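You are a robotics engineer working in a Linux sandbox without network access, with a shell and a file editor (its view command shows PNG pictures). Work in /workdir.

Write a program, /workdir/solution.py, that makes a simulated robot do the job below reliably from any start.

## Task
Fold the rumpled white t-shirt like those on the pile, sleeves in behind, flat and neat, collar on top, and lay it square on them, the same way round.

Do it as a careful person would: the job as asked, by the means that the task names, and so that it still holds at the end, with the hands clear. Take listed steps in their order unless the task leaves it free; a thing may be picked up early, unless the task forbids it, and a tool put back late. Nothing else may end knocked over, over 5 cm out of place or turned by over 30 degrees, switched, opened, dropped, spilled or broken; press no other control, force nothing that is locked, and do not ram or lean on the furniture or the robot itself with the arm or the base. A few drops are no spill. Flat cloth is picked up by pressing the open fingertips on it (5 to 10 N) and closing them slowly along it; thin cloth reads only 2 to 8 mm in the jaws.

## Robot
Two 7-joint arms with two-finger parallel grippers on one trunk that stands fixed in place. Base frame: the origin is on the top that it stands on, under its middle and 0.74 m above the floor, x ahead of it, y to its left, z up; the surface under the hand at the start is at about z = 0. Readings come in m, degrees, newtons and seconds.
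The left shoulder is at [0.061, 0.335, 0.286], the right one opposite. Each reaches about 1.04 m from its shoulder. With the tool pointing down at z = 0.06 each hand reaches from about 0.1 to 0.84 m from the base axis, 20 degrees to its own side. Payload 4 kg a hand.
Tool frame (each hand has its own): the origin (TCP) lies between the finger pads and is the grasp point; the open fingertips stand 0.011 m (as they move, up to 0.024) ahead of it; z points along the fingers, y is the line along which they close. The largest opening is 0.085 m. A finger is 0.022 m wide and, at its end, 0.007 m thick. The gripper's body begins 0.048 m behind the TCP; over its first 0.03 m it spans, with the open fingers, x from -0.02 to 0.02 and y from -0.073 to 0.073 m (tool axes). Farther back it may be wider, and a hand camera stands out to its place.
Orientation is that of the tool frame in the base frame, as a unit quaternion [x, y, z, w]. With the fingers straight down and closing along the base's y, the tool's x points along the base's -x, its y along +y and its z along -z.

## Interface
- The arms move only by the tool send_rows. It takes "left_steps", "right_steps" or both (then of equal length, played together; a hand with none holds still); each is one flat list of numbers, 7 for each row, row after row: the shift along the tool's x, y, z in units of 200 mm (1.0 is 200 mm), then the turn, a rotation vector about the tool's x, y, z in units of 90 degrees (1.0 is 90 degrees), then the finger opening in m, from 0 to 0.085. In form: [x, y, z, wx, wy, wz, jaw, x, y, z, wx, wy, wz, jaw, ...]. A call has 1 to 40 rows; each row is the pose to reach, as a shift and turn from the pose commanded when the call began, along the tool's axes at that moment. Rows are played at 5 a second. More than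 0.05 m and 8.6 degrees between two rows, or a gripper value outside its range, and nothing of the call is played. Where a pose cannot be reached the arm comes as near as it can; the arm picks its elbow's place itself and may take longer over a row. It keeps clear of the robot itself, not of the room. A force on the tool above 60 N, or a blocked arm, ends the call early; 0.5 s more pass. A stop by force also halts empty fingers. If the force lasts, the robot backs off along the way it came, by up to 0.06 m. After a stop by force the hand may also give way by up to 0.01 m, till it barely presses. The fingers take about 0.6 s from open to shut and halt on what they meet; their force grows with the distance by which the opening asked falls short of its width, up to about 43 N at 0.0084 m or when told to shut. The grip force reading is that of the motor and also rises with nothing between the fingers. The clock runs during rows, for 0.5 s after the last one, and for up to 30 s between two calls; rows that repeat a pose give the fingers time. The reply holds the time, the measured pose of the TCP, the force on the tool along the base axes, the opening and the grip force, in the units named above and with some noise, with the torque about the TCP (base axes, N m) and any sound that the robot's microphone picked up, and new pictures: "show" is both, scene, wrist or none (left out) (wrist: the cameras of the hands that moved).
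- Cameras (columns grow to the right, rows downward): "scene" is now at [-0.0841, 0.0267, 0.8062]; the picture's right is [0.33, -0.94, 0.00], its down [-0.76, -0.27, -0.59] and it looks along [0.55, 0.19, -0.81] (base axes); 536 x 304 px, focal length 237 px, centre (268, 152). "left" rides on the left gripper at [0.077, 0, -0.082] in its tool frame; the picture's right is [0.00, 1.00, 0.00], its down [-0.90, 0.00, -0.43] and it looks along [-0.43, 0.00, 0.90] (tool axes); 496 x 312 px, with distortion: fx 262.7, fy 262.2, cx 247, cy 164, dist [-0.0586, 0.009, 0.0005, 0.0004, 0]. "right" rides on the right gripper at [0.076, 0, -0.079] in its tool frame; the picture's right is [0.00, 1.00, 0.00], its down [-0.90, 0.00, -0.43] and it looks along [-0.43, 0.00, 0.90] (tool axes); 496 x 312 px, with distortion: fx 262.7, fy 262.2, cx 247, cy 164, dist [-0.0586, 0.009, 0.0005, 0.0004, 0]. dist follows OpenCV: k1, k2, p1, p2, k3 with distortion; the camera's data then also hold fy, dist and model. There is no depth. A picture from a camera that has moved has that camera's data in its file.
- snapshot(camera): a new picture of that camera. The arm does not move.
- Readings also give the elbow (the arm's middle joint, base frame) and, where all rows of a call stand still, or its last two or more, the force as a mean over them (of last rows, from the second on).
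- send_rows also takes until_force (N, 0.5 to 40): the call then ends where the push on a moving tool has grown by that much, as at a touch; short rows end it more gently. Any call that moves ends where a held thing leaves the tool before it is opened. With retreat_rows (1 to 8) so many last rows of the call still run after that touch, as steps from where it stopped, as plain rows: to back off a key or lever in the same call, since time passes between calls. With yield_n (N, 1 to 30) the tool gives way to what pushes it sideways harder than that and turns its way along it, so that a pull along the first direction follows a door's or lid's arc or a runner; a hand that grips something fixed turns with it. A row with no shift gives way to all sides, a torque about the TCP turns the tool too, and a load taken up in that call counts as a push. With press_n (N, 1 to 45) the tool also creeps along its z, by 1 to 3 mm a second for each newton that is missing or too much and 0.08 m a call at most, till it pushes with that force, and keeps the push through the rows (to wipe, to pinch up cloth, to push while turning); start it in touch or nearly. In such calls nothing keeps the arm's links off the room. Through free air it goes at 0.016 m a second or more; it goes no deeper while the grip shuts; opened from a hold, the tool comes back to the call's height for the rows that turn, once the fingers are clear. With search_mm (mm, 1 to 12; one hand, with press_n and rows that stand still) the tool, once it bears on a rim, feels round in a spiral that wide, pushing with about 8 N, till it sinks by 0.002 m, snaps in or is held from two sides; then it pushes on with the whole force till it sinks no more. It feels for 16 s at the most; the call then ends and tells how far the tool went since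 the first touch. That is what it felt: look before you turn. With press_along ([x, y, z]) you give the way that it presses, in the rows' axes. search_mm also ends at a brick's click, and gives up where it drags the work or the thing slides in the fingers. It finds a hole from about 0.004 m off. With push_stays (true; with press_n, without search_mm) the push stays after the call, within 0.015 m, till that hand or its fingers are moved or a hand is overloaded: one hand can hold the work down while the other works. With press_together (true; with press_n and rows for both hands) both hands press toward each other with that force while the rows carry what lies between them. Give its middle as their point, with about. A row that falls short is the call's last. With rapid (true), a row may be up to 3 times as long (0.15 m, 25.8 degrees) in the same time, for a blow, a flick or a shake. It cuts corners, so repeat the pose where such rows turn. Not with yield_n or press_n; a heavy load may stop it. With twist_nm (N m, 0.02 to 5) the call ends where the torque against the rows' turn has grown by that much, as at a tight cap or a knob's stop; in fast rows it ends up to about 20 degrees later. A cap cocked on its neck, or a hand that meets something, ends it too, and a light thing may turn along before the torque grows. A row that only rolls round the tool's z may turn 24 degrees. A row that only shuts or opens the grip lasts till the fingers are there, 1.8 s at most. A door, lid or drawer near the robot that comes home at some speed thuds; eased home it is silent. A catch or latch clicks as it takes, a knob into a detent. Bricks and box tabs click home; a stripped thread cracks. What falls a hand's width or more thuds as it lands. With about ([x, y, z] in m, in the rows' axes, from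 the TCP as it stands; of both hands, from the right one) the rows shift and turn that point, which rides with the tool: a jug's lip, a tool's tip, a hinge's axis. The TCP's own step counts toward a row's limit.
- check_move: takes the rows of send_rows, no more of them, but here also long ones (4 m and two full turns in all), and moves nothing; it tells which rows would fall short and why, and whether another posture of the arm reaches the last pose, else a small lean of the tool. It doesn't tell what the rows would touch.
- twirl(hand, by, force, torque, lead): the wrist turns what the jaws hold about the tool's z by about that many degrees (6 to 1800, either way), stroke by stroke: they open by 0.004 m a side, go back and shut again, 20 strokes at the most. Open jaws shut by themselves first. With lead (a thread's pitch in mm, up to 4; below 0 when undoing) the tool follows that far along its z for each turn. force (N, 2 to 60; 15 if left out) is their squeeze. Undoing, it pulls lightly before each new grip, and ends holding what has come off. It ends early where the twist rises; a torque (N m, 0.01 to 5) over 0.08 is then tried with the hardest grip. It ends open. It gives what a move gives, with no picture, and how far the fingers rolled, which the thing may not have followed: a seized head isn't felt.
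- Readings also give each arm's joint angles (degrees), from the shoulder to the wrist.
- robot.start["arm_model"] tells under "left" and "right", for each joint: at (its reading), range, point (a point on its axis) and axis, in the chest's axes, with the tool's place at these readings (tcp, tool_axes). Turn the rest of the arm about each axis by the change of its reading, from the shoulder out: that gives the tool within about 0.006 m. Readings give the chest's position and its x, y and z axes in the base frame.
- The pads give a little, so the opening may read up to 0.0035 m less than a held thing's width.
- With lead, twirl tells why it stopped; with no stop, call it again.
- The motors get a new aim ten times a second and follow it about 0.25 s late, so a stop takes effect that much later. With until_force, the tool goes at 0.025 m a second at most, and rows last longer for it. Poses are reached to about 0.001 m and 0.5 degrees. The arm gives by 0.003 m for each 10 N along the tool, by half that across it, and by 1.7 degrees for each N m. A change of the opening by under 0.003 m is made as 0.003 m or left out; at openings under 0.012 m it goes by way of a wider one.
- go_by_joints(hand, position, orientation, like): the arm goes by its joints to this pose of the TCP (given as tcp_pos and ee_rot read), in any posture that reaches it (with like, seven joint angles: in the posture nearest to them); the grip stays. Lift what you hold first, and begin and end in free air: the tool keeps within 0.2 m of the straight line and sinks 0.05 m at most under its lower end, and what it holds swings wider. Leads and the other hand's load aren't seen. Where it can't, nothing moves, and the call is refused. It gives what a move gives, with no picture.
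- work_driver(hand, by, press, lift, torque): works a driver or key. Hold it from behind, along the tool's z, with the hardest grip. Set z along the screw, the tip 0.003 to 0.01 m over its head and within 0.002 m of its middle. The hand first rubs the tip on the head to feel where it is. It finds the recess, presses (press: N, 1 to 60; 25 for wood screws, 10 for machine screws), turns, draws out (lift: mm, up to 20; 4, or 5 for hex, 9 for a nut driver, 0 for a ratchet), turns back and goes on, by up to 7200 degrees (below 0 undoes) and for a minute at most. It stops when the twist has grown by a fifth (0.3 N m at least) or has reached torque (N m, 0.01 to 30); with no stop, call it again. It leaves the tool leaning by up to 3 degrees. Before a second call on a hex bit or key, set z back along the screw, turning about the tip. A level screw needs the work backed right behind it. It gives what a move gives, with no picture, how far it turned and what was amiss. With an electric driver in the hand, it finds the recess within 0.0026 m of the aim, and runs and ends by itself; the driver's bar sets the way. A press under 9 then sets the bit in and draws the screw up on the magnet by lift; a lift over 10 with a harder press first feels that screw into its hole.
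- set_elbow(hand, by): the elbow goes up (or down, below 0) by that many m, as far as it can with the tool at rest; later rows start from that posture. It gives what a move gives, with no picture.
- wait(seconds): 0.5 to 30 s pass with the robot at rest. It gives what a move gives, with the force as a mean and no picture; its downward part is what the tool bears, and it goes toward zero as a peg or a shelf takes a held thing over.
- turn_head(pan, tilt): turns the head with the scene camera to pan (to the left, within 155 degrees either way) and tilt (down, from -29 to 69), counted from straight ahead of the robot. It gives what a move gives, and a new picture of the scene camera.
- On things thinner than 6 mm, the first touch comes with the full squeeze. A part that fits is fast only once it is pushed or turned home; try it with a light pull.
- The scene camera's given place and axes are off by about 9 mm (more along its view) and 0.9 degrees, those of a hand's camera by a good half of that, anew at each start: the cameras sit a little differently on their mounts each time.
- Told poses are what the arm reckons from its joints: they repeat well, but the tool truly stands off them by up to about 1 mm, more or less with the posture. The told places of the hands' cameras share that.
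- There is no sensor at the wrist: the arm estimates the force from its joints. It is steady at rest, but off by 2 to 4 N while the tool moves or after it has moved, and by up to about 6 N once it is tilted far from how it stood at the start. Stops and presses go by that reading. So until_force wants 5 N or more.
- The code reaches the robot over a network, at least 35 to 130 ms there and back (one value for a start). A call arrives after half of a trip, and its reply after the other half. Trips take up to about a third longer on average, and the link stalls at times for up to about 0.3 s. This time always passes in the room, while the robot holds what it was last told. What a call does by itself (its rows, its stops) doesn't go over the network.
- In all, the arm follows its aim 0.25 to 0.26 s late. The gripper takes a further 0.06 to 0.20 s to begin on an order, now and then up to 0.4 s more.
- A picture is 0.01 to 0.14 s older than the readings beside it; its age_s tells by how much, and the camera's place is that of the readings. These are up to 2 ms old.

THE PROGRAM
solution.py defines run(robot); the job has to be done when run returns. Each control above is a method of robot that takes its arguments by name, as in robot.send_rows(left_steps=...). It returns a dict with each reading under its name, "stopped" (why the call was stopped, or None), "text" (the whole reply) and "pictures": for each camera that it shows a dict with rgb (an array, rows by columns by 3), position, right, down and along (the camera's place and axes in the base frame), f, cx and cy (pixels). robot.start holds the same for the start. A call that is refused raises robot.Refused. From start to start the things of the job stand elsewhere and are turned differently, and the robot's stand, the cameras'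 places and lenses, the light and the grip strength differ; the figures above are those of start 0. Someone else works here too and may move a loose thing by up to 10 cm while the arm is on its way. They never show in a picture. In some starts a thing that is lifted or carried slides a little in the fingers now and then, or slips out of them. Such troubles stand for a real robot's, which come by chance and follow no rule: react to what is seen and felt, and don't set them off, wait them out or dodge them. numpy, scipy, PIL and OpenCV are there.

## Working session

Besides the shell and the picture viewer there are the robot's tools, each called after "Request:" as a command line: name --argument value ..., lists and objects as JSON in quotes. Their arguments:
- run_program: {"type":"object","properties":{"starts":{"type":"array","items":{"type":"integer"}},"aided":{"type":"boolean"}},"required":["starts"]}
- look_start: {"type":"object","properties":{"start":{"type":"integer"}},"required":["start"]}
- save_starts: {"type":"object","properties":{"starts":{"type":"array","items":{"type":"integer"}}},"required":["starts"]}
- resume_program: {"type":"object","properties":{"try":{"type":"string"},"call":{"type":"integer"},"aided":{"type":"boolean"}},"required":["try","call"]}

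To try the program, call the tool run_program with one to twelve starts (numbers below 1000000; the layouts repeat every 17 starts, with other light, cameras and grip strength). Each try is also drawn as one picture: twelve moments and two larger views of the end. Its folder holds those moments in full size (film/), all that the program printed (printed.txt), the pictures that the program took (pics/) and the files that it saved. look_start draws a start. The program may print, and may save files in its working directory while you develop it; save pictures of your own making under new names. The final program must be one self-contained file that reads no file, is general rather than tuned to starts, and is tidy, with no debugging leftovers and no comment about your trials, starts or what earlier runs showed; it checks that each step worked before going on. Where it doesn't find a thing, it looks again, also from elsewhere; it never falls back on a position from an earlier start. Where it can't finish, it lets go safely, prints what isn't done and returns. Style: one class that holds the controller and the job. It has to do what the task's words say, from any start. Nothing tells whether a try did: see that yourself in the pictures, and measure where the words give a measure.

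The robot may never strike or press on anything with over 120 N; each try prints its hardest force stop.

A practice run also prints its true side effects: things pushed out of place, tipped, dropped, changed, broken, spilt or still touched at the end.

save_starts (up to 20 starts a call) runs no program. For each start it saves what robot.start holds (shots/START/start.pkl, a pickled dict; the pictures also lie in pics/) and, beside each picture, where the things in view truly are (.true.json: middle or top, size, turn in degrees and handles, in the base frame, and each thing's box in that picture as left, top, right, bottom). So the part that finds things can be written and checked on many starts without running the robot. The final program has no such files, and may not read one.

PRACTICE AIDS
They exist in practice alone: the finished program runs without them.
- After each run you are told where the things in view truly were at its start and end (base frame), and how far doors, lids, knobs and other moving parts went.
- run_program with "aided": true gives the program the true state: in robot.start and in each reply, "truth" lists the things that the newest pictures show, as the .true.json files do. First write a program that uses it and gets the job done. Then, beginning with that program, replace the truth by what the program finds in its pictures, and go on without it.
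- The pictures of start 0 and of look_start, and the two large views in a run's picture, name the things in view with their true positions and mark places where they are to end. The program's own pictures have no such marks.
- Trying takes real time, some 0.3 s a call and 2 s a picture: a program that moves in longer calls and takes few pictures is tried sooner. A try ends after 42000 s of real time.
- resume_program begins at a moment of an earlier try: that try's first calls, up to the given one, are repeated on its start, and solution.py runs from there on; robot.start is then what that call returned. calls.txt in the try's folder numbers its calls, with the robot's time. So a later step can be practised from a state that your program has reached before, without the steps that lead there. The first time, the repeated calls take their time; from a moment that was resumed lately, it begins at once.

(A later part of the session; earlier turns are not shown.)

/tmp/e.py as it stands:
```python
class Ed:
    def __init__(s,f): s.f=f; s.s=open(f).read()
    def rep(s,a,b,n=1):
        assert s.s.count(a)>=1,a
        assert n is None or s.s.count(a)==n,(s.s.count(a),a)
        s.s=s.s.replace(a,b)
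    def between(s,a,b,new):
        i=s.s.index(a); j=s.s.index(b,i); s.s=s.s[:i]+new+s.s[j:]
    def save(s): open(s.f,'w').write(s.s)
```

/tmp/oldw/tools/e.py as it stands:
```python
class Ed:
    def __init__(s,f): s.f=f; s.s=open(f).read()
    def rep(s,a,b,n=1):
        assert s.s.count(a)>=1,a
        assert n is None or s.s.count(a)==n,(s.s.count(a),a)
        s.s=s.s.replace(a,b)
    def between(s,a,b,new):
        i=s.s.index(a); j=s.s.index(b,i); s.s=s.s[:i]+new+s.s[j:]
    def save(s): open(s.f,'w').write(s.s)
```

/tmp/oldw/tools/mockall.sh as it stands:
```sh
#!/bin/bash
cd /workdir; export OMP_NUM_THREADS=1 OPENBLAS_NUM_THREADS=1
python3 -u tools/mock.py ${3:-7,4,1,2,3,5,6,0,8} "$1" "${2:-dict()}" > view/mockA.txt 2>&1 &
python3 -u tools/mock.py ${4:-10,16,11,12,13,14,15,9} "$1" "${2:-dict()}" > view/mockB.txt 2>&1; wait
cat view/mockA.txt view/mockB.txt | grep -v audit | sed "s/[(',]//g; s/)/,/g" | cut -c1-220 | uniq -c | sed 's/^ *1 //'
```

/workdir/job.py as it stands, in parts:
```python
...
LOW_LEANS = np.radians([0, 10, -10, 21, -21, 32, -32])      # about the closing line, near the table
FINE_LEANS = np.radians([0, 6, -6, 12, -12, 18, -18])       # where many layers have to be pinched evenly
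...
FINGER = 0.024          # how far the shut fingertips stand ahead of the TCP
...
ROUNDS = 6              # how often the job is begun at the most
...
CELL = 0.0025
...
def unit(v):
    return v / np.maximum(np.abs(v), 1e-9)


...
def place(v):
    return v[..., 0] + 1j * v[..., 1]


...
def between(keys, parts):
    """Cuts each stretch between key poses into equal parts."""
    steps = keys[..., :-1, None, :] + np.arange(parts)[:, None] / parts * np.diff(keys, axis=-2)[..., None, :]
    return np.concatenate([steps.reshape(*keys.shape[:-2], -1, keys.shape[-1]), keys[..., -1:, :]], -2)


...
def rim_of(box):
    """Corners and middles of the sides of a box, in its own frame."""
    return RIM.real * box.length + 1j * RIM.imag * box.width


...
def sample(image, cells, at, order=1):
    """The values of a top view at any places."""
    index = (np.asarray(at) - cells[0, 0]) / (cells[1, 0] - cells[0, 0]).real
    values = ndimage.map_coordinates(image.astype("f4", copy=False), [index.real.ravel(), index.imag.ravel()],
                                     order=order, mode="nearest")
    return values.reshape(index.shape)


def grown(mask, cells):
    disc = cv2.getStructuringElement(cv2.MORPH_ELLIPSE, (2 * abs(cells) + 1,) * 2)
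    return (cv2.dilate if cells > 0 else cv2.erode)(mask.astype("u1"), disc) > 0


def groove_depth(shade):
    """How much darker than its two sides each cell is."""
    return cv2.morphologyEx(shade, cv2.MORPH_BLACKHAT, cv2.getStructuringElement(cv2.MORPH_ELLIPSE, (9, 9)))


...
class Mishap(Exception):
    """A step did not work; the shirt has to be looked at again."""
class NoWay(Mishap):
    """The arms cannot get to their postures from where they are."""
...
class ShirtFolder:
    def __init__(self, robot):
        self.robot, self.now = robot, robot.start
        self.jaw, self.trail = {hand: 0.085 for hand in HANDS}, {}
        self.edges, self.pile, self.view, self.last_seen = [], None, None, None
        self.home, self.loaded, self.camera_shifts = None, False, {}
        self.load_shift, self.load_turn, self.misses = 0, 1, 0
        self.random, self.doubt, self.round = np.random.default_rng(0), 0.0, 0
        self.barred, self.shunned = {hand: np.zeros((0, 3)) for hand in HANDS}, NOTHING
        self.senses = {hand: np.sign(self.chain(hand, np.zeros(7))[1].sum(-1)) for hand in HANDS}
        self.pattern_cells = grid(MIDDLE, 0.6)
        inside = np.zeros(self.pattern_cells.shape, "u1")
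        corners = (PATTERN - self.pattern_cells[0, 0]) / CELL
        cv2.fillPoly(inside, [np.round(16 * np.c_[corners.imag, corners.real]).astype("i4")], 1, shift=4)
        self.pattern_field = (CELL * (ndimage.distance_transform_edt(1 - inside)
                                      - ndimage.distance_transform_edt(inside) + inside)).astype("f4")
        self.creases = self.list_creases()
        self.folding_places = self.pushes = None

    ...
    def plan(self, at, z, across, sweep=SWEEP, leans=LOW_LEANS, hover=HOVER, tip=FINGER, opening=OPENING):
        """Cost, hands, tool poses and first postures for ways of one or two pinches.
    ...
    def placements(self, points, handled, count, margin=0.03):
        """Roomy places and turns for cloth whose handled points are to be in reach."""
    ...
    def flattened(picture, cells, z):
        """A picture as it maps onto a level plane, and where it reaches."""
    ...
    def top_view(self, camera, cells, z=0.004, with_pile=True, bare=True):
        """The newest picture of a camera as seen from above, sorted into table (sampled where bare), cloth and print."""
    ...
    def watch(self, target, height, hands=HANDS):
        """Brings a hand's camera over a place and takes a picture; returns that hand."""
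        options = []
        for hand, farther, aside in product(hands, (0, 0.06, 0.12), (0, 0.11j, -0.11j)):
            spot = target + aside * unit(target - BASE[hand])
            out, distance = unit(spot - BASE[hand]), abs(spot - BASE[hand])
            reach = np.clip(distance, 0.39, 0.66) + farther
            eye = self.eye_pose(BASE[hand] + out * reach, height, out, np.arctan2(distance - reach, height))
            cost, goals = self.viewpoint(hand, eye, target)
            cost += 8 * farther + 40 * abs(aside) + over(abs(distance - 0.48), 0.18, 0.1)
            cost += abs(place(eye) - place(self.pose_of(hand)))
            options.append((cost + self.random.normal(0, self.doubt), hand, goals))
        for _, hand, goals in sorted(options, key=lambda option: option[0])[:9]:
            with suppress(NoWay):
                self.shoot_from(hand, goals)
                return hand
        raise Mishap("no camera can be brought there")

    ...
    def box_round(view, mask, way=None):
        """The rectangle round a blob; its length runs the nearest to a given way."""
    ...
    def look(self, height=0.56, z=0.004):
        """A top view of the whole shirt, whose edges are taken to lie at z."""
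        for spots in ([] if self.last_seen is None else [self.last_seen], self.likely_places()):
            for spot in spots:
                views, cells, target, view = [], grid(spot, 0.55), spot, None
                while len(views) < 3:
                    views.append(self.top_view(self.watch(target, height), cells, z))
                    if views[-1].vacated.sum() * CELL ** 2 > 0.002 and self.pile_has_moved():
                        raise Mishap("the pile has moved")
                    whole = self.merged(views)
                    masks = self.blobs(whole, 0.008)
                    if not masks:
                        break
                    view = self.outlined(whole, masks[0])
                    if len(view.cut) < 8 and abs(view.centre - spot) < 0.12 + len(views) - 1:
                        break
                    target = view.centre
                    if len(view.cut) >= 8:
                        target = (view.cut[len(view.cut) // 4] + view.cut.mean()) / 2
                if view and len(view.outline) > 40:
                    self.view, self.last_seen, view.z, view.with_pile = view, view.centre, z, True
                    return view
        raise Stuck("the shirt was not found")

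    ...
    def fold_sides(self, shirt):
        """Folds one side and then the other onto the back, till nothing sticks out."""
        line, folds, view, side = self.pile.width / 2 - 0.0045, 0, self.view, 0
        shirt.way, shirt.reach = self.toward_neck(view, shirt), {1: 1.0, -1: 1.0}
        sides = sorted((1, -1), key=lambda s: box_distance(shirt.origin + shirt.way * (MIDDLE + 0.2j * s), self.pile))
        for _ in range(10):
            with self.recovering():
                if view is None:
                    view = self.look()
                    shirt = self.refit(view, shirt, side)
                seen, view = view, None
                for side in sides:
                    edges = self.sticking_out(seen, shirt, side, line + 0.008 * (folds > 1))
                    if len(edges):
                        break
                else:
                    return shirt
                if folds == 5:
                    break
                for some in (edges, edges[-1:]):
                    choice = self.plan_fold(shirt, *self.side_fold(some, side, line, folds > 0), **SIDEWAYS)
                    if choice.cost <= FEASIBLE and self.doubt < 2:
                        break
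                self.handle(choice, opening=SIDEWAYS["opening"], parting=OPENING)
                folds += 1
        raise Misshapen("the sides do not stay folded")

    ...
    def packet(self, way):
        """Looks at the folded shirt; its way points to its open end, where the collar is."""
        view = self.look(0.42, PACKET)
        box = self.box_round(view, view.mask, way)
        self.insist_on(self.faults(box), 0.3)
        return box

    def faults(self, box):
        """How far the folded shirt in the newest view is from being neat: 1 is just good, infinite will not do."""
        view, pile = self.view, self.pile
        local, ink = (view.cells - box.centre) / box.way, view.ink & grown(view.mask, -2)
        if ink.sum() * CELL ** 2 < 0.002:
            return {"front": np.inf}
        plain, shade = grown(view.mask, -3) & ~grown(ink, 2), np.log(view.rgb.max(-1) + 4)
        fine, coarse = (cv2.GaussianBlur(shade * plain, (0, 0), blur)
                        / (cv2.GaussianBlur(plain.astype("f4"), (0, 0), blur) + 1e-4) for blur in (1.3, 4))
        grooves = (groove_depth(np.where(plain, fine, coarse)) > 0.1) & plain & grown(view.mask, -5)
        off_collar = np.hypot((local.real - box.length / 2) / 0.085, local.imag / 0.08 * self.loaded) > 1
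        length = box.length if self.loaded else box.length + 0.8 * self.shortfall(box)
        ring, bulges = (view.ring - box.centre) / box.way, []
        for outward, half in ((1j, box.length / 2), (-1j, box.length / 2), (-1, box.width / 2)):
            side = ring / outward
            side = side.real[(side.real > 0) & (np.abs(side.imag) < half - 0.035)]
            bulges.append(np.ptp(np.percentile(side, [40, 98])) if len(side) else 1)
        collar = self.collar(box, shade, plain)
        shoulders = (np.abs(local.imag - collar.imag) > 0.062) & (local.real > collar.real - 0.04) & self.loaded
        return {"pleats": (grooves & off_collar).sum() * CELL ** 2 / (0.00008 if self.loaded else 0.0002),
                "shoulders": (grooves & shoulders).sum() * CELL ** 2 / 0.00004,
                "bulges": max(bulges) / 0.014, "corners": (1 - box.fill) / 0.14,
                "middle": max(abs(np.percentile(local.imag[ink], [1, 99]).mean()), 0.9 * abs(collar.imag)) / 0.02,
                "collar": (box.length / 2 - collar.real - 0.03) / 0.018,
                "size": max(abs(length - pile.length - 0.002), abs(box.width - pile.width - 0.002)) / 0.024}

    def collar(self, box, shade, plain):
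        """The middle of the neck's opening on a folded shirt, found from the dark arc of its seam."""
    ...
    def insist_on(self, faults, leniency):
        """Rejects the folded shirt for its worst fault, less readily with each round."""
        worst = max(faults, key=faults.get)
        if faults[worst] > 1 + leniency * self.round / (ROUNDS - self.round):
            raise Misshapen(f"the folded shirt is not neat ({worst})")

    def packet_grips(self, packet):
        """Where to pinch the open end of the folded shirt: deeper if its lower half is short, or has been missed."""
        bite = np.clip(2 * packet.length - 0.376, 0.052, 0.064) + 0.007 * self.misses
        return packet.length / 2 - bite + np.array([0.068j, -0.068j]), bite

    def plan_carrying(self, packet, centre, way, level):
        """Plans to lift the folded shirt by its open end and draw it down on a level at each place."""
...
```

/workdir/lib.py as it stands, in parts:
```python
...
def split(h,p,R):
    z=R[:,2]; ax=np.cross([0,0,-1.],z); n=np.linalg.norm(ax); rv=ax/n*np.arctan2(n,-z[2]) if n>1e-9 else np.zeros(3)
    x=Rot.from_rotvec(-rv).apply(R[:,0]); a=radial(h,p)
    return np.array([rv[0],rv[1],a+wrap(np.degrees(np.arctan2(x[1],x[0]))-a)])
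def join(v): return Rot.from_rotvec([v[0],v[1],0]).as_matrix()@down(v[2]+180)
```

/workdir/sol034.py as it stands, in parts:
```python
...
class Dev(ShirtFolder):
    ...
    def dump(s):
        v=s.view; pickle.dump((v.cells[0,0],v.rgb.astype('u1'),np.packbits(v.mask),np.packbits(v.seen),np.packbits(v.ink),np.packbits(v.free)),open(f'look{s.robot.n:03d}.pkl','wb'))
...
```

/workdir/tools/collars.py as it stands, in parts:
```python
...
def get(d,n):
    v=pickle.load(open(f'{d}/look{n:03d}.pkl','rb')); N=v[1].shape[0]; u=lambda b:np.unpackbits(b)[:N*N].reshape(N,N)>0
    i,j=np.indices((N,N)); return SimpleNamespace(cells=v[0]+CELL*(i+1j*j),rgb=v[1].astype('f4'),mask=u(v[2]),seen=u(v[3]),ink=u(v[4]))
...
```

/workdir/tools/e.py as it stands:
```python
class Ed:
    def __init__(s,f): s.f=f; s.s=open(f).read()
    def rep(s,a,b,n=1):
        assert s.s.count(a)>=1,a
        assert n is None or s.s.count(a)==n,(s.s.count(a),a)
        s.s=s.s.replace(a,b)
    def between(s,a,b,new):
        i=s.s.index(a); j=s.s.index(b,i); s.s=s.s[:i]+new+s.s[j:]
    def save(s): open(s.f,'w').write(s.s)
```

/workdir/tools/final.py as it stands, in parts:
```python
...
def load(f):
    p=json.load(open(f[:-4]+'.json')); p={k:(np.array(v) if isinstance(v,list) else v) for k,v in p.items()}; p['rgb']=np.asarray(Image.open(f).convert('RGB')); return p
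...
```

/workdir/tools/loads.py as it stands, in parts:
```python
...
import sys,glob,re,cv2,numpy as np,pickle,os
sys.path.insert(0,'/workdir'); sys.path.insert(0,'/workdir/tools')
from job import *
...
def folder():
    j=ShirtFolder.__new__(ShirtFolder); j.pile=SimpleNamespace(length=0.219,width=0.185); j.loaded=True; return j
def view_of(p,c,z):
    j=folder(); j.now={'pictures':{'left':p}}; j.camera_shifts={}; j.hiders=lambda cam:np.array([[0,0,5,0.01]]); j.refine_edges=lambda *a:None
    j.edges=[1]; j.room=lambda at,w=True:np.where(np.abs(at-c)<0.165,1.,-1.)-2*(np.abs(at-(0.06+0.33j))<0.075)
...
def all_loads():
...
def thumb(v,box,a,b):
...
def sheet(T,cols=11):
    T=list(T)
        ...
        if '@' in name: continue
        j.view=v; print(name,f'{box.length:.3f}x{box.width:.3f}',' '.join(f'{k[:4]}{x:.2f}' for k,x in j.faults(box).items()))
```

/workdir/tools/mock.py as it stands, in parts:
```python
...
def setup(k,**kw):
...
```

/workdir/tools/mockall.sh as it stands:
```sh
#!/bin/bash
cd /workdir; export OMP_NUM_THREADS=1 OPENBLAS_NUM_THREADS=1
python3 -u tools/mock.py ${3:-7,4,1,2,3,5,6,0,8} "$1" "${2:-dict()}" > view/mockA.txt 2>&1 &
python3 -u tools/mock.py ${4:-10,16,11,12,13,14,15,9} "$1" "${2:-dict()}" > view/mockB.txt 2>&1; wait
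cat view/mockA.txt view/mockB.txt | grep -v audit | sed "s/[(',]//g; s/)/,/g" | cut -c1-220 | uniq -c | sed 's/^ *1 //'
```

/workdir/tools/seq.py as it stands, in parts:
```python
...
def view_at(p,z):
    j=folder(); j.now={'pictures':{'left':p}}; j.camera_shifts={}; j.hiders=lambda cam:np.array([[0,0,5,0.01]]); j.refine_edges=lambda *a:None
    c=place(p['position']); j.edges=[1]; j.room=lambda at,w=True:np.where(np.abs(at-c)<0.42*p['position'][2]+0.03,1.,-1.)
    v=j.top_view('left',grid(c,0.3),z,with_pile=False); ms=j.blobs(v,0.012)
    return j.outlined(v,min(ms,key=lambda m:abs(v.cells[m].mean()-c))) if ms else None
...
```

View /workdir/view/s.png

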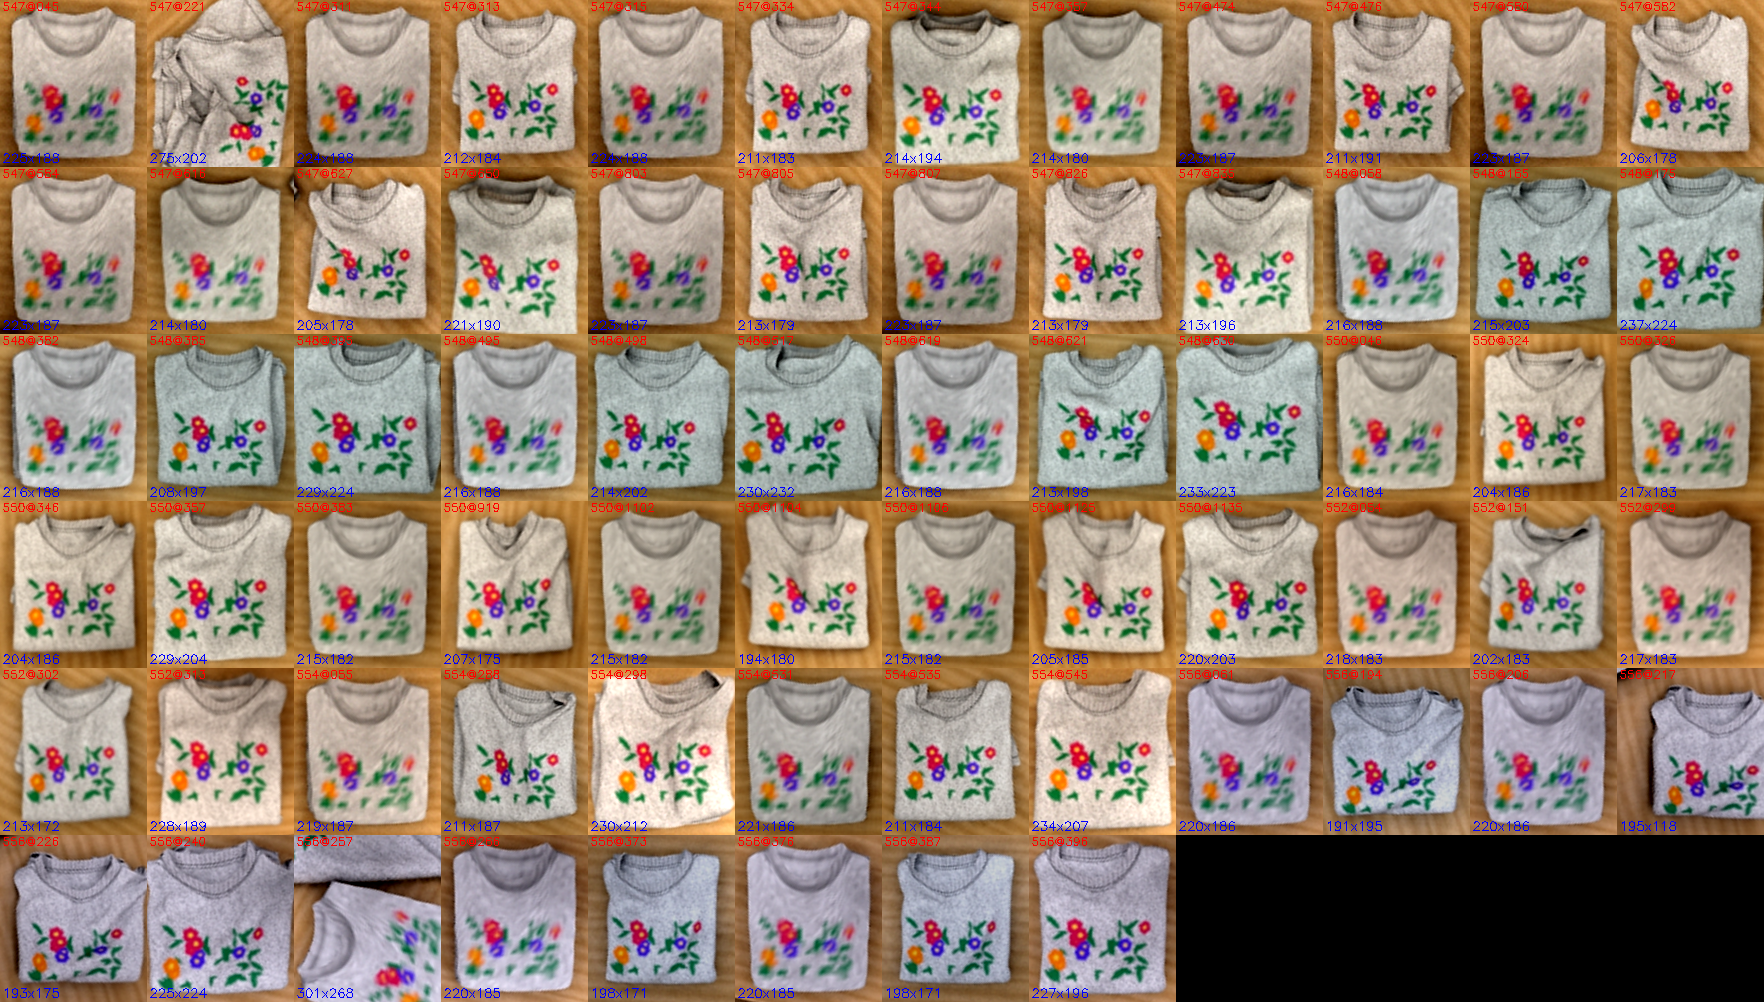

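```bash
cd /workdir && python3 - <<'EOF'
import glob,re
for d in sorted(glob.glob('runs/03[34]_start*')):
    L=open(d+'/log.txt').read().split('\n'); out=[]; last=None; hands=[]
    pw=[l for l in L if l.startswith('pile ')]
    for l in L:
        if l.startswith('HANDLE fold_sides'): hands.append(str(l.count("': [")))
        if l.startswith('sides'): last=l.split()[1:3]
        if l.startswith('packet') and last: out.append(f"{''.join(hands)}:{float(last[0])*1e3:.0f}+{float(last[1])*1e3:.0f}>{l.split()[1][8:]}"); last=None; hands=[]
    print(d[-3:],int(d[-3:])%17,pw[-1].split()[3] if pw else '',*out)
EOF
cat > /tmp/p547.py <<'EOF'
import sys; sys.path.insert(0,'/workdir/tools')
from loads import *
j=folder(); T=[]
for s,n,w in (('547','344',2),('547','650',2),('547','835',2),('548','175',229),('548','395',229),('548','517',229),('550','357',-45),('554','298',222)):
    f=glob.glob(f'runs/035_start{s}/pics/{n}_*.png')[0]; p=load(f); e=p['position']; c=place(e+p['along']*(e[2]-0.055)/-p['along'][2])
    from seq import view_at
    c=view_at(p,0.057).centre
    v=view_of(p,c,0.057); box=j.box_round(v,v.mask,np.exp(1j*np.radians(w))); j.view=v
    print(s,n,np.round(e,2),np.round(c,2),f'{box.length:.3f}x{box.width:.3f}',' '.join(f'{k[:4]}{x:.2f}' for k,x in j.faults(box).items()))
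    local,ink=(v.cells-box.centre)/box.way,v.ink&grown(v.mask,-2)
    plain,shade=grown(v.mask,-3)&~grown(ink,2),np.log(v.rgb.max(-1)+4)
    fine,coarse=(cv2.GaussianBlur(shade*plain,(0,0),b)/(cv2.GaussianBlur(plain.astype('f4'),(0,0),b)+1e-4) for b in (1.3,4))
    g=(groove_depth(np.where(plain,fine,coarse))>0.1)&plain&grown(v.mask,-5)
    step=0.0008; A=np.arange(-0.145,0.145,step); B=np.arange(-0.13,0.13,step); at=box.centre+box.way*(-A[:,None]-1j*B[None,:])
    im=ShirtFolder.flattened(p,at,0.057)[0][...,::-1].astype('u1').copy(); gm=sample(g,v.cells,at,0)>0; mm=sample(v.mask,v.cells,at,0)>0
    im[gm&~grown(gm,-1)]=(0,0,255); im[mm&~grown(mm,-1)]=(255,0,0); cv2.putText(im,s+'@'+n,(3,14),0,0.5,(0,0,0),2); T.append(im)
sheet(T,4)
EOF
python3 /tmp/p547.py
```

```text
510 0 0.219x0.185 22:89+92>181
511 1 0.224x0.191 22:96+80>190
513 3 0.227x0.186 22:82+90>172
514 4 0.219x0.186 22:89+103>201 22:90+94>190
515 5 0.220x0.185 22:96+80>183 22:82+86>171
516 6 0.221x0.187 22:96+81>181
517 7 0.221x0.187
518 8 0.219x0.185 22:87+88>187 22:90+90>190
520 10 0.220x0.186 22:75+95>171
522 12 0.220x0.186 22:83+92>181
523 13 0.220x0.186 22:90+85>191 22:81+95>188 22:86+91>185
526 16 0.218x0.186 222211:92+90>204 22:86+89>178
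528 1 0.225x0.192 22:86+94>184 22:87+98>189
529 2 0.223x0.188 22:98+95>194
531 4 0.219x0.187 22:78+88>177
532 5 0.217x0.183 22:88+94>186
534 7 0.216x0.185 22:98+88>194 22:85+90>181
535 8 0.219x0.185 22:84+92>184 22:92+89>191
536 9 0.220x0.186 22:83+89>176
537 10 0.219x0.186 22:91+98>203
538 11 0.220x0.186 22:95+94>195 22:103+86>194
540 13 0.221x0.185 22:91+98>192 22:95+88>190 22:92+92>187
541 14 0.220x0.186 22:93+86>188 22:91+81>183
542 15 0.218x0.184 22:94+91>184
547 344 [0.42 0.19 0.42] (0.33+0.22j) 0.214x0.179 plea1.56 shou0.00 bulg0.32 corn0.51 midd0.32 coll0.03 size0.32
547 650 [0.43 0.21 0.42] (0.33+0.24j) 0.220x0.179 plea0.00 shou0.47 bulg0.62 corn0.70 midd0.45 coll0.42 size0.35
547 835 [0.42 0.19 0.42] (0.33+0.23j) 0.219x0.184 plea0.00 shou0.00 bulg0.15 corn0.37 midd0.63 coll-0.24 size0.14
548 175 [ 0.43 -0.22  0.42] (0.48-0.28j) 0.221x0.213 plea0.62 shou0.00 bulg0.39 corn0.73 midd0.15 coll0.03 size1.06
548 395 [ 0.43 -0.22  0.42] (0.48-0.28j) 0.213x0.211 plea8.28 shou2.50 bulg0.37 corn0.54 midd0.23 coll-0.24 size1.02
548 517 [ 0.43 -0.22  0.42] (0.48-0.28j) 0.215x0.217 plea0.94 shou0.00 bulg0.67 corn0.81 midd1.10 coll0.03 size1.27
550 357 [0.48 0.45 0.42] (0.48+0.45j) 0.213x0.191 plea1.56 shou0.16 bulg0.41 corn0.73 midd0.23 coll-0.28 size0.33
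554 298 [ 0.54 -0.24  0.42] (0.48-0.25j) 0.215x0.198 plea0.08 shou1.09 bulg0.59 corn0.74 midd0.49 coll-0.24 size0.46
```

View /workdir/view/s.png

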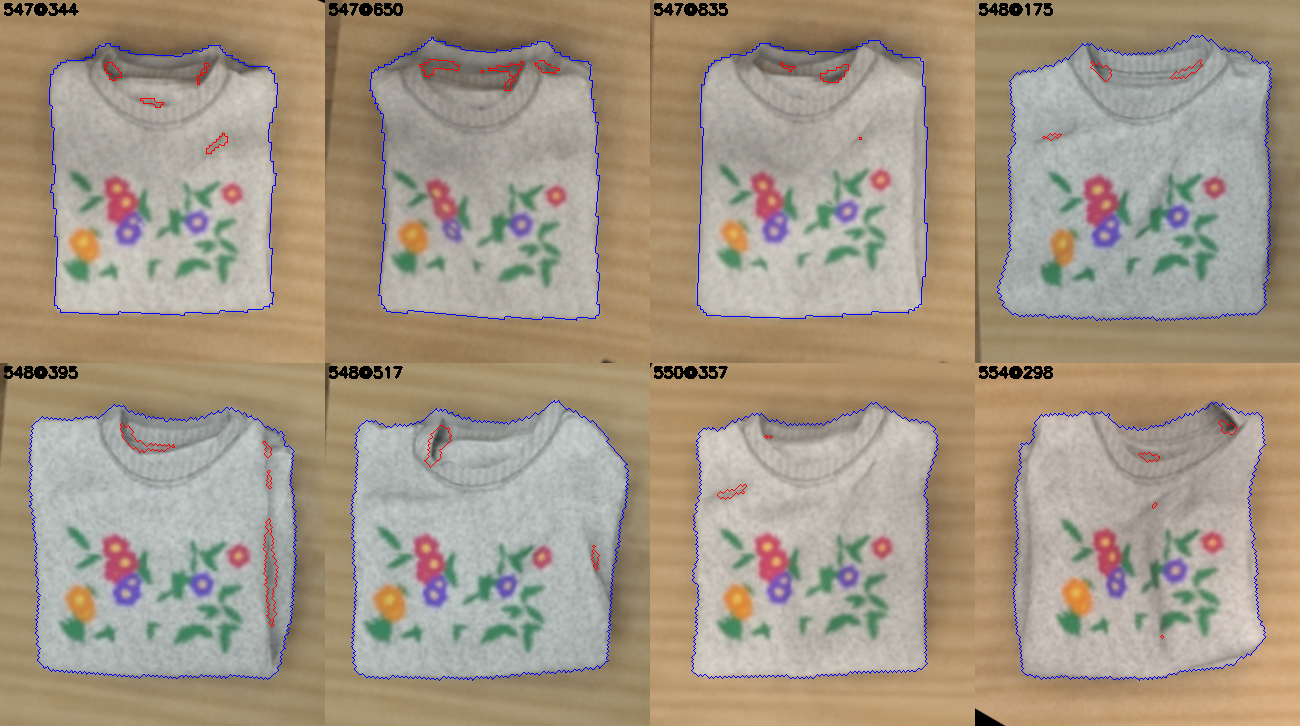

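```bash
cd /workdir && cat > /tmp/wr2.py <<'EOF'
import sys; sys.path.insert(0,'/workdir/tools')
from loads import *
from seq import view_at
j=folder(); T=[]; A=all_loads()
for s,n,w in (('547','344',2),('547','650',2),('547','835',2),('548','175',229),('548','395',229),('548','517',229),('550','357',-45),('554','298',222),('556','240',234)):
    p=load(glob.glob(f'runs/035_start{s}/pics/{n}_*.png')[0]); v=view_of(p,view_at(p,0.057).centre,0.057); A.append((s+'@'+n,v,j.box_round(v,v.mask,np.exp(1j*np.radians(w)))))
pickle.dump(A,open('/tmp/A.pkl','wb'))
EOF
python3 /tmp/wr2.py; cat > /tmp/wr3.py <<'EOF'
import sys; sys.path.insert(0,'/workdir/tools')
from loads import *
j=folder(); T=[]
for name,v,box in pickle.load(open('/tmp/A.pkl','rb')):
    j.view=v; f=j.faults(box); 
    if 'front' in f: continue
    old=f.pop('pleats'); rest=max(f,key=f.get)
    local,ink=(v.cells-box.centre)/box.way,v.ink&grown(v.mask,-2)
    plain,shade=grown(v.mask,-3)&~grown(ink,2),np.log(v.rgb.max(-1)+4)
    fine,coarse=(cv2.GaussianBlur(shade*plain,(0,0),b)/(cv2.GaussianBlur(plain.astype('f4'),(0,0),b)+1e-4) for b in (1.3,4))
    g=groove_depth(np.where(plain,fine,coarse))*(plain&grown(v.mask,-5)); c=j.collar(box,shade,plain); lc=local-c
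    off2=(np.hypot((lc.real-0.02)/0.062,lc.imag/0.075)>1)&(lc.real<0)
    r=((g>0.06)&off2).sum()*CELL**2*1e4
    T.append((r,name,thumb(v,box,name+f' {rest[:3]}{f[rest]:.1f}',f'{r:.1f} old {old:.1f}')))
T.sort(key=lambda t:t[0]); sheet([t[2] for t in T],12); print(len(T))
EOF
python3 /tmp/wr3.py
```

```text
52
```

View /workdir/view/s.png

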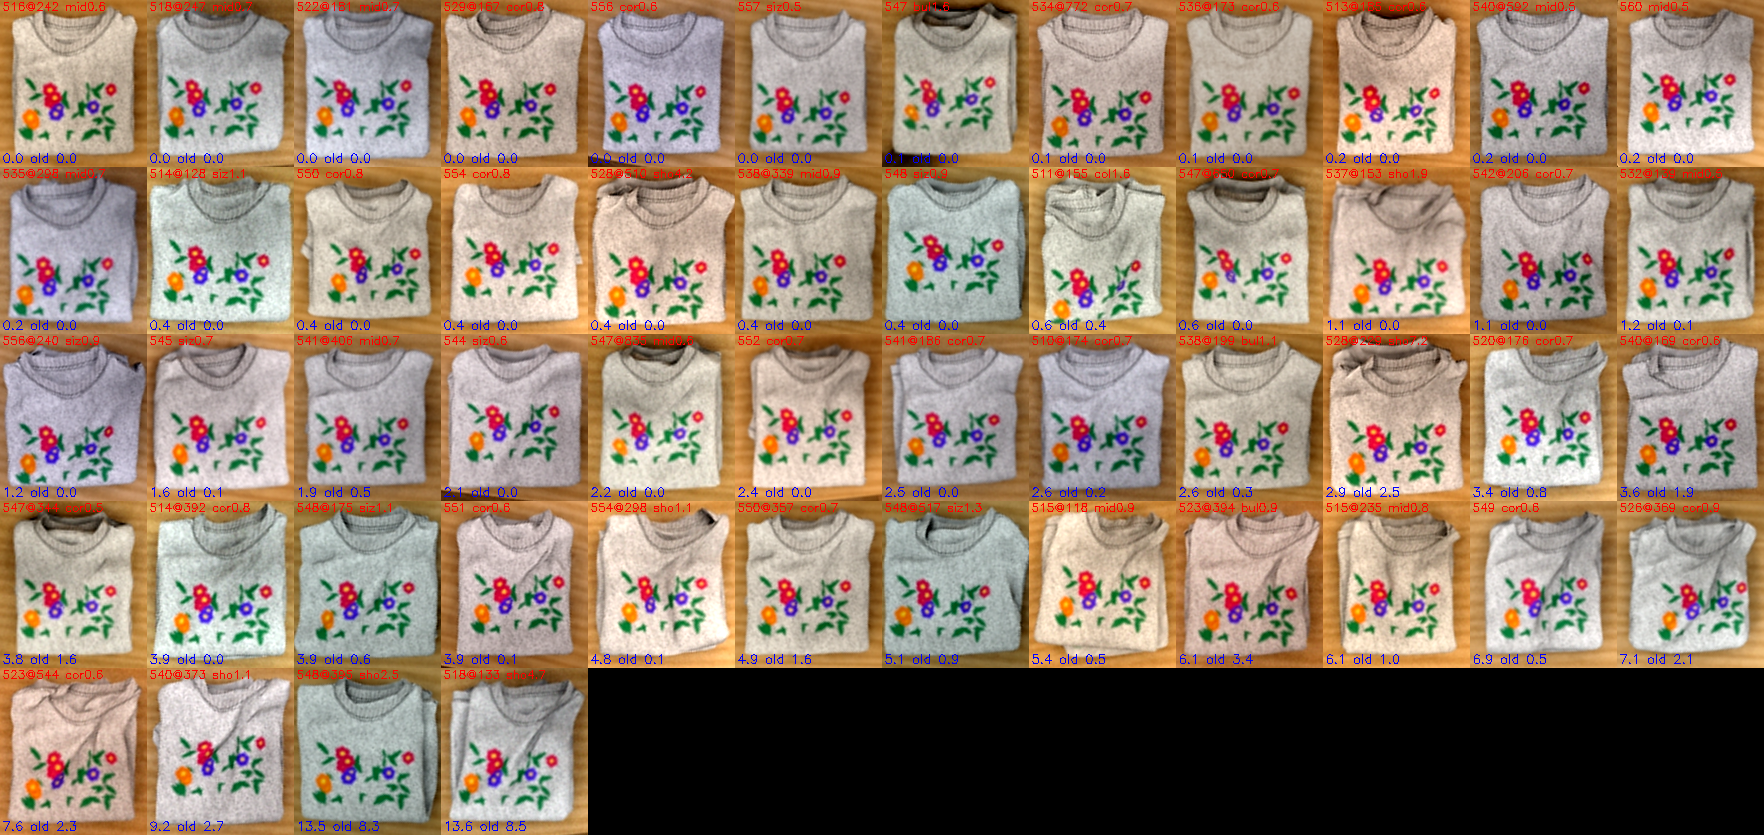

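```bash
cd /workdir && sed -n 259,303p job.py && cat > /tmp/dbg.py <<'EOF'
import sys; sys.path[:0]=['/workdir','/workdir/tools']
from mock import *
from seq import view_at
from final import load
p=load(glob.glob('runs/035_start550/pics/919_*.png')[0]) if (glob:=__import__('glob')) else 0
v=view_at(p,0.018); j=ShirtFolder.__new__(ShirtFolder); b=j.box_round(v,v.mask); ink=v.cells[v.ink&grown(v.mask,-4)].mean(); b=j.box_round(v,v.mask,unit(b.centre-ink))
print('550 packet',np.round(b.centre,3),np.degrees(np.angle(b.way)).round())
for k,c,w in ((6,b.centre,b.way),(7,0.381+0.213j,np.exp(1j*np.radians(40)))):
    r,d=setup(k); pk=SimpleNamespace(centre=c,way=w,length=0.215,width=0.187)
    for doubt in (0,2.8):
        d.doubt=doubt
        g=c+w*d.packet_grips(pk)[0]
        for name,leans in (('fine',FINE_LEANS-0.19j),('low',LOW_LEANS-0.01j)):
            pl=d.plan(g[None,:,None],FINGER,-w,0.018,leans,0.18,opening=0.054); print(k,'pinch only',name,pl.cost.round(1),pl.hands)
        cen,way,cost=d.placements(rim_of(pk),np.array([0.13,-0.1]),12,0.03)
        pl=d.plan_carrying(pk,cen,way,0.0); o=np.argsort(pl.cost)[:3]; print(k,doubt,len(cen),'aside',pl.cost[o].round(1),np.round(cen[o],2),np.degrees(np.angle(way[o])).round())
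EOF
OMP_NUM_THREADS=1 python3 /tmp/dbg.py
```

```text
    def strain(self, hand, q, p=None):
        """The cost of postures of one arm that are to reach poses p, and the balls that stand for the arm."""
        points, _, tool = self.chain(hand, q)
        shares = np.array([np.interp(BALLS[:, 0], range(4), one) for one in np.eye(4)]).T
        body = (shares @ points[..., 1::2, :] + BALLS[:, 1:2] * tool[..., None, :, 0]).astype("f4")
        gap = (self.distances(body[..., 5:, :], STAND[:, :3]) - RADII[5:, None] - STAND[:, 3]).min((-1, -2))
        cost = over(0.03, gap, 0.012) + over(0.05, points[..., 7, 0], 0.05) + over(q, EASY_RANGE[1], RANGE_SCALE).sum(-1)
        cost += over(EASY_RANGE[0], q, RANGE_SCALE * [1, 1, 1, 2.2, 1, 1, 1]).sum(-1) + over(0.4, q[..., 3], 0.07)
        camera, floor = body[..., -3, :], 0.0
        if self.pile:
            floor = np.maximum(self.pile.top - np.maximum(box_distance(place(camera), self.pile) - 0.02, 0), 0)
        from_trunk = np.hypot(np.abs(place(points[..., 7, :])), np.maximum(points[..., 7, 2] - 0.12, 0))
        cost += over(floor + 0.036, camera[..., 2], 0.007) + over(0.125, from_trunk, 0.008)
        cost += over(0.16, np.abs(place(points[..., 5, :]) - MAST), 0.012)
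        cost += 7 * (np.linalg.norm(camera[..., None, :] - self.barred[hand], axis=-1) < 0.04).sum(-1)
        if p is not None:
            cost += over(np.linalg.norm(points[..., 7, :] - p[..., :3], axis=-1), 0.025, 0.005)
        return cost + over(0.065, self.wall_gap(body), 0.0115), body

    def bar(self, hand, q):
        """Makes later plans avoid a posture that the robot could not take; it is known by its camera's place."""
        self.barred[hand] = np.r_[self.barred[hand], self.strain(hand, q)[1][None, -3]]

    def wall_gap(self, body):
        """How far the balls of an arm are from the walls, and from shelves that may hang there above the head."""
        gaps = [np.ones(body.shape[:-1])]
        for normal, distance, is_wall in self.edges:
            if is_wall:
                away = distance - dot(place(body), normal)
                gaps += [away, np.hypot(np.maximum(away - 0.2, 0), np.maximum(0.77 - body[..., 2], 0)) + 0.025]
        return (np.min(gaps, axis=0) - RADII).min(-1)

    @staticmethod
    def distances(a, b):
        squares = (a * a).sum(-1)[..., None] + (b * b).sum(-1)[..., None, :] - 2 * a @ b.swapaxes(-1, -2)
        return np.sqrt(np.maximum(squares, 0))

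    def clash(self, one, other):
        """The cost of each posture of one arm together with each posture of the other."""
        flat = [body.reshape(*body.shape[:-3], -1, 3) for body in (one, other)]
        gaps = self.distances(*flat) - np.tile(RADII, other.shape[-3])
        gaps = gaps.reshape(*gaps.shape[:-2], one.shape[-3], len(RADII), -1) - RADII[:, None]
        gaps = gaps.min(-2)
        return over(0.04, gaps.reshape(*gaps.shape[:-1], -1, len(RADII)).min(-1), 0.013)
550 packet (0.403+0.223j) 49.0
6 pinch only fine [1000.] [[0 0]]
6 pinch only low [19.8] [['left' 'right']]
6 0 576 aside [1000. 1000. 1000.] [0.18-0.03j 0.38+0.03j 0.3 -0.06j] [0. 0. 0.]
6 pinch only fine [1000.] [[0 0]]
6 pinch only low [19.8] [['left' 'right']]
6 2.8 576 aside [17.7 17.7 17.9] [0.35+0.12j 0.35+0.12j 0.33+0.17j] [ 0. -8. 15.]
7 pinch only fine [260.9] [['left' 'right']]
7 pinch only low [0.9] [['left' 'right']]
7 0 576 aside [499.4 543.5 566.1] [0.45+0.11j 0.45+0.09j 0.33+0.14j] [-173. -165.  135.]
7 pinch only fine [260.9] [['left' 'right']]
7 pinch only low [0.9] [['left' 'right']]
7 2.8 576 aside [2.  2.5 3.1] [0.33+0.12j 0.35+0.12j 0.33+0.12j] [15.  0.  7.]
```

```bash
cd /workdir && cat > /tmp/ed5.py <<'EOF'
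import sys; sys.path.insert(0,'tools')
from e import Ed
e=Ed('job.py')
e.rep('raise Mishap("no camera can be brought there")','raise NoWay("no camera can be brought there")')
e.rep('''                    views.append(self.top_view(self.watch(target, height), cells, z))
''','''                    try:
                        views.append(self.top_view(self.watch(target, height), cells, z))
                    except NoWay:
                        break
''')
e.between('        grooves = (groove_depth(np.where(plain, fine, coarse)) > 0.1)','        length = box.length if self.loaded','''        grooves = groove_depth(np.where(plain, fine, coarse)) * (plain & grown(view.mask, -5))
        off_collar = np.hypot((local.real - box.length / 2) / 0.085, local.imag / 0.08 * self.loaded) > 1
''')
e.between('        shoulders = (np.abs(local.imag - collar.imag)','                "bulges": max(bulges)','''        neck = local - collar
        shoulders = (np.abs(neck.imag) > 0.062) & (neck.real > -0.04) & self.loaded
        chest = (np.hypot((neck.real - 0.02) / 0.062, neck.imag / 0.075) > 1) & (neck.real < 0) & self.loaded
        return {"pleats": (grooves[off_collar] > 0.1).sum() * CELL ** 2 / (0.00014 if self.loaded else 0.0002),
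                "shoulders": (grooves[shoulders] > 0.1).sum() * CELL ** 2 / 0.00004,
                "wrinkles": (grooves[chest] > 0.06).sum() * CELL ** 2 / 0.00038,
''')
e.rep('''        self.load_shift, self.load_turn, self.misses = 0, 1, 0
''','''        self.load_shift, self.load_turn, self.misses, self.surplus = 0, 1, 0, np.zeros(ROUNDS)
''')
e.rep('''        """Folds one side and then the other onto the back, till nothing sticks out."""
        line, folds, view, side = self.pile.width / 2 - 0.0045, 0, self.view, 0
''','''        """Folds both sides onto the back till nothing sticks out; tighter if earlier rounds came out too wide."""
        line = self.pile.width / 2 - 0.0045 - np.clip(0.25 * self.surplus.sum(), 0, 0.007)
        folds, view, side = 0, self.view, 0
''')
e.rep('''        box = self.box_round(view, view.mask, way)
        self.insist_on(''','''        box = self.box_round(view, view.mask, way)
        self.surplus[self.round] = (box.width - self.pile.width - 0.003) * (box.fill > 0.88)
        self.insist_on(''')
e.save()
EOF
python3 /tmp/ed5.py; diff old_job11.py job.py; python3 - <<'EOF'
import sys; sys.path.insert(0,'/workdir/tools')
from loads import *
j=folder(); out=[]
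for name,v,box in pickle.load(open('/tmp/A.pkl','rb')):
    j.view=v; j.loaded=True; f=j.faults(box); w=max(f,key=f.get); j.loaded=False; g=j.faults(box); assert g.get('wrinkles',0)==0
    if f[w]>0.85: out.append(f'{name}:{w[:4]}{f[w]:.1f}')
print(len(out),*out)
EOF
```

```text
185c185
<         self.load_shift, self.load_turn, self.misses = 0, 1, 0
---
>         self.load_shift, self.load_turn, self.misses, self.surplus = 0, 1, 0, np.zeros(ROUNDS)
785c785
<         raise Mishap("no camera can be brought there")
---
>         raise NoWay("no camera can be brought there")
928c928,931
<                     views.append(self.top_view(self.watch(target, height), cells, z))
---
>                     try:
>                         views.append(self.top_view(self.watch(target, height), cells, z))
>                     except NoWay:
>                         break
1446,1447c1449,1451
<         """Folds one side and then the other onto the back, till nothing sticks out."""
<         line, folds, view, side = self.pile.width / 2 - 0.0045, 0, self.view, 0
---
>         """Folds both sides onto the back till nothing sticks out; tighter if earlier rounds came out too wide."""
>         line = self.pile.width / 2 - 0.0045 - np.clip(0.25 * self.surplus.sum(), 0, 0.007)
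>         folds, view, side = 0, self.view, 0
1607a1612
>         self.surplus[self.round] = (box.width - self.pile.width - 0.003) * (box.fill > 0.88)
1620c1625
<         grooves = (groove_depth(np.where(plain, fine, coarse)) > 0.1) & plain & grown(view.mask, -5)
---
>         grooves = groove_depth(np.where(plain, fine, coarse)) * (plain & grown(view.mask, -5))
1629,1631c1634,1639
<         shoulders = (np.abs(local.imag - collar.imag) > 0.062) & (local.real > collar.real - 0.04) & self.loaded
<         return {"pleats": (grooves & off_collar).sum() * CELL ** 2 / (0.00008 if self.loaded else 0.0002),
<                 "shoulders": (grooves & shoulders).sum() * CELL ** 2 / 0.00004,
---
>         neck = local - collar
>         shoulders = (np.abs(neck.imag) > 0.062) & (neck.real > -0.04) & self.loaded
>         chest = (np.hypot((neck.real - 0.02) / 0.062, neck.imag / 0.075) > 1) & (neck.real < 0) & self.loaded
>         return {"pleats": (grooves[off_collar] > 0.1).sum() * CELL ** 2 / (0.00014 if self.loaded else 0.0002),
>                 "shoulders": (grooves[shoulders] > 0.1).sum() * CELL ** 2 / 0.00004,
>                 "wrinkles": (grooves[chest] > 0.06).sum() * CELL ** 2 / 0.00038,
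28 511@155:coll1.6 514@128:size1.1 514@392:wrin1.0 515@118:wrin1.4 515@235:wrin1.6 518@133:plea4.9 520@176:wrin0.9 523@394:plea1.9 523@544:wrin2.0 526@369:wrin1.9 528@229:shou7.2 528@510:shou4.2 537@153:shou1.9 538@199:bulg1.1 538@339:midd0.9 540@169:plea1.1 540@373:wrin2.4 547:bulg1.6 548:size0.9 549:wrin1.8 551:wrin1.0 547@344:wrin1.0 548@175:size1.1 548@395:plea4.7 548@517:wrin1.3 550@357:wrin1.3 554@298:wrin1.3 556@240:size0.9
```

```bash
cd /workdir && bash tools/mockall.sh "[('D',1)]" "dict(fault=1)" 6 9 && cat > /tmp/nw.py <<'EOF'
import sys; sys.path[:0]=['/workdir','/workdir/tools']
from mock import *
r,d=setup(7); real=d.watch; calls=[]; d.last_seen+=0.15
def watch(t,h,*a):
    calls.append(t)
    if len(calls)>1: raise NoWay('x')
    return real(t,h,*a)
d.watch=watch; d.look(); print('pictures asked for',len(calls))
EOF
python3 /tmp/nw.py | tail -2; python3 -m pyflakes job.py 2>/dev/null; awk 'length>128' job.py | wc -l; cp job.py old_job12.py; cp job.py solution.py; python3 -c "import solution"
```

```text
costs [_out 0.5, n_up 8.4, down 9.6, ides 1.3, ides 1.6, half 5.1, PUSH 0.0, PUSH 0.0, arry 2.9, _out 0.5, PUSH 0.0, PUSH 0.0, _out 0.5, n_up 8.4, _out 0.5, n_up 8.4, down 9.6, ides 1.3, ides 1.6, half 5.1, PUSH 0.0, PUS
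== 6 D 1 cpu 142 sim 938 active 164 carries 17 max 9.9
   not good enough: mock
costs [_out 0.4, n_up 0.5, down 2.0, down 3.3, ides 0.4, ides 0.2, half 2.8, PUSH 0.0, arry 1.5, _out 0.7, PUSH 0.0, _out 0.5, n_up 3.1, down 1.8, down 3.3, ides 0.4, ides 0.2, half 2.8, PUSH 0.0, arry 1.5, PUSH 1.6,]
== 9 D 1 cpu 156 sim 693 active 169 carries 17 max 7.0
   not good enough: mock
[3] t=16.5 real=0 1 move<shoot_from<watch<look
     l [0.444, 0.477, 0.457] F[0.0, 0.0, 0.0] w0.085 g30 q[-21, 0, 0, 82, 0, 79, 0]
0
Traceback (most recent call last):
  File "/tmp/nw.py", line 8, in <module>
    d.watch=watch; d.look(); print('pictures asked for',len(calls))
                   ~~~~~~^^
  File "/workdir/dev.py", line 105, in look
    v=super().look(*a); print('LOOK',c2(v.centre),f'area {v.mask.sum()*CELL**2:.3f} cut {len(v.cut)}'); s.truth(); s.view=v
  File "/workdir/job.py", line 932, in look
    if views[-1].vacated.sum() * CELL ** 2 > 0.002 and self.pile_has_moved():
                                                       ~~~~~~~~~~~~~~~~~~~^^
  File "/workdir/job.py", line 894, in pile_has_moved
    box = self.box_in_view(self.watch(last, 0.42), last, pile.top + (PACKET if self.loaded else -0.005), pile.way)
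                           ~~~~~~~~~~^^^^^^^^^^^^
  File "/tmp/nw.py", line 6, in watch
    if len(calls)>1: raise NoWay('x')
                     ^^^^^^^^^^^^^^^^
job.NoWay: x
```

```bash
cd /workdir && cat > /tmp/nw.py <<'EOF'
import sys; sys.path[:0]=['/workdir','/workdir/tools']
from mock import *
for blocked in (2,1):
    r,d=setup(7); real=d.watch; calls=[]; d.last_seen+=0.15; d.pile_has_moved=lambda:False; d.likely_places=lambda:iter([0.35+0.45j])
    def watch(t,h,*a):
        calls.append(np.round(t,2))
        if len(calls)==blocked: raise NoWay('x')
        return real(t,h,*a)
    d.watch=watch; v=d.look(); print('RESULT blocked picture',blocked,'asked',calls,'found',np.round(v.centre,2))
EOF
python3 /tmp/nw.py | grep RESULT; cmp job.py solution.py
```

```text
RESULT blocked picture 2 asked [np.complex128(0.49+0.49j), np.complex128(0.28+0.57j)] found (0.34+0.49j)
RESULT blocked picture 1 asked [np.complex128(0.49+0.49j), np.complex128(0.35+0.45j)] found (0.34+0.49j)
```

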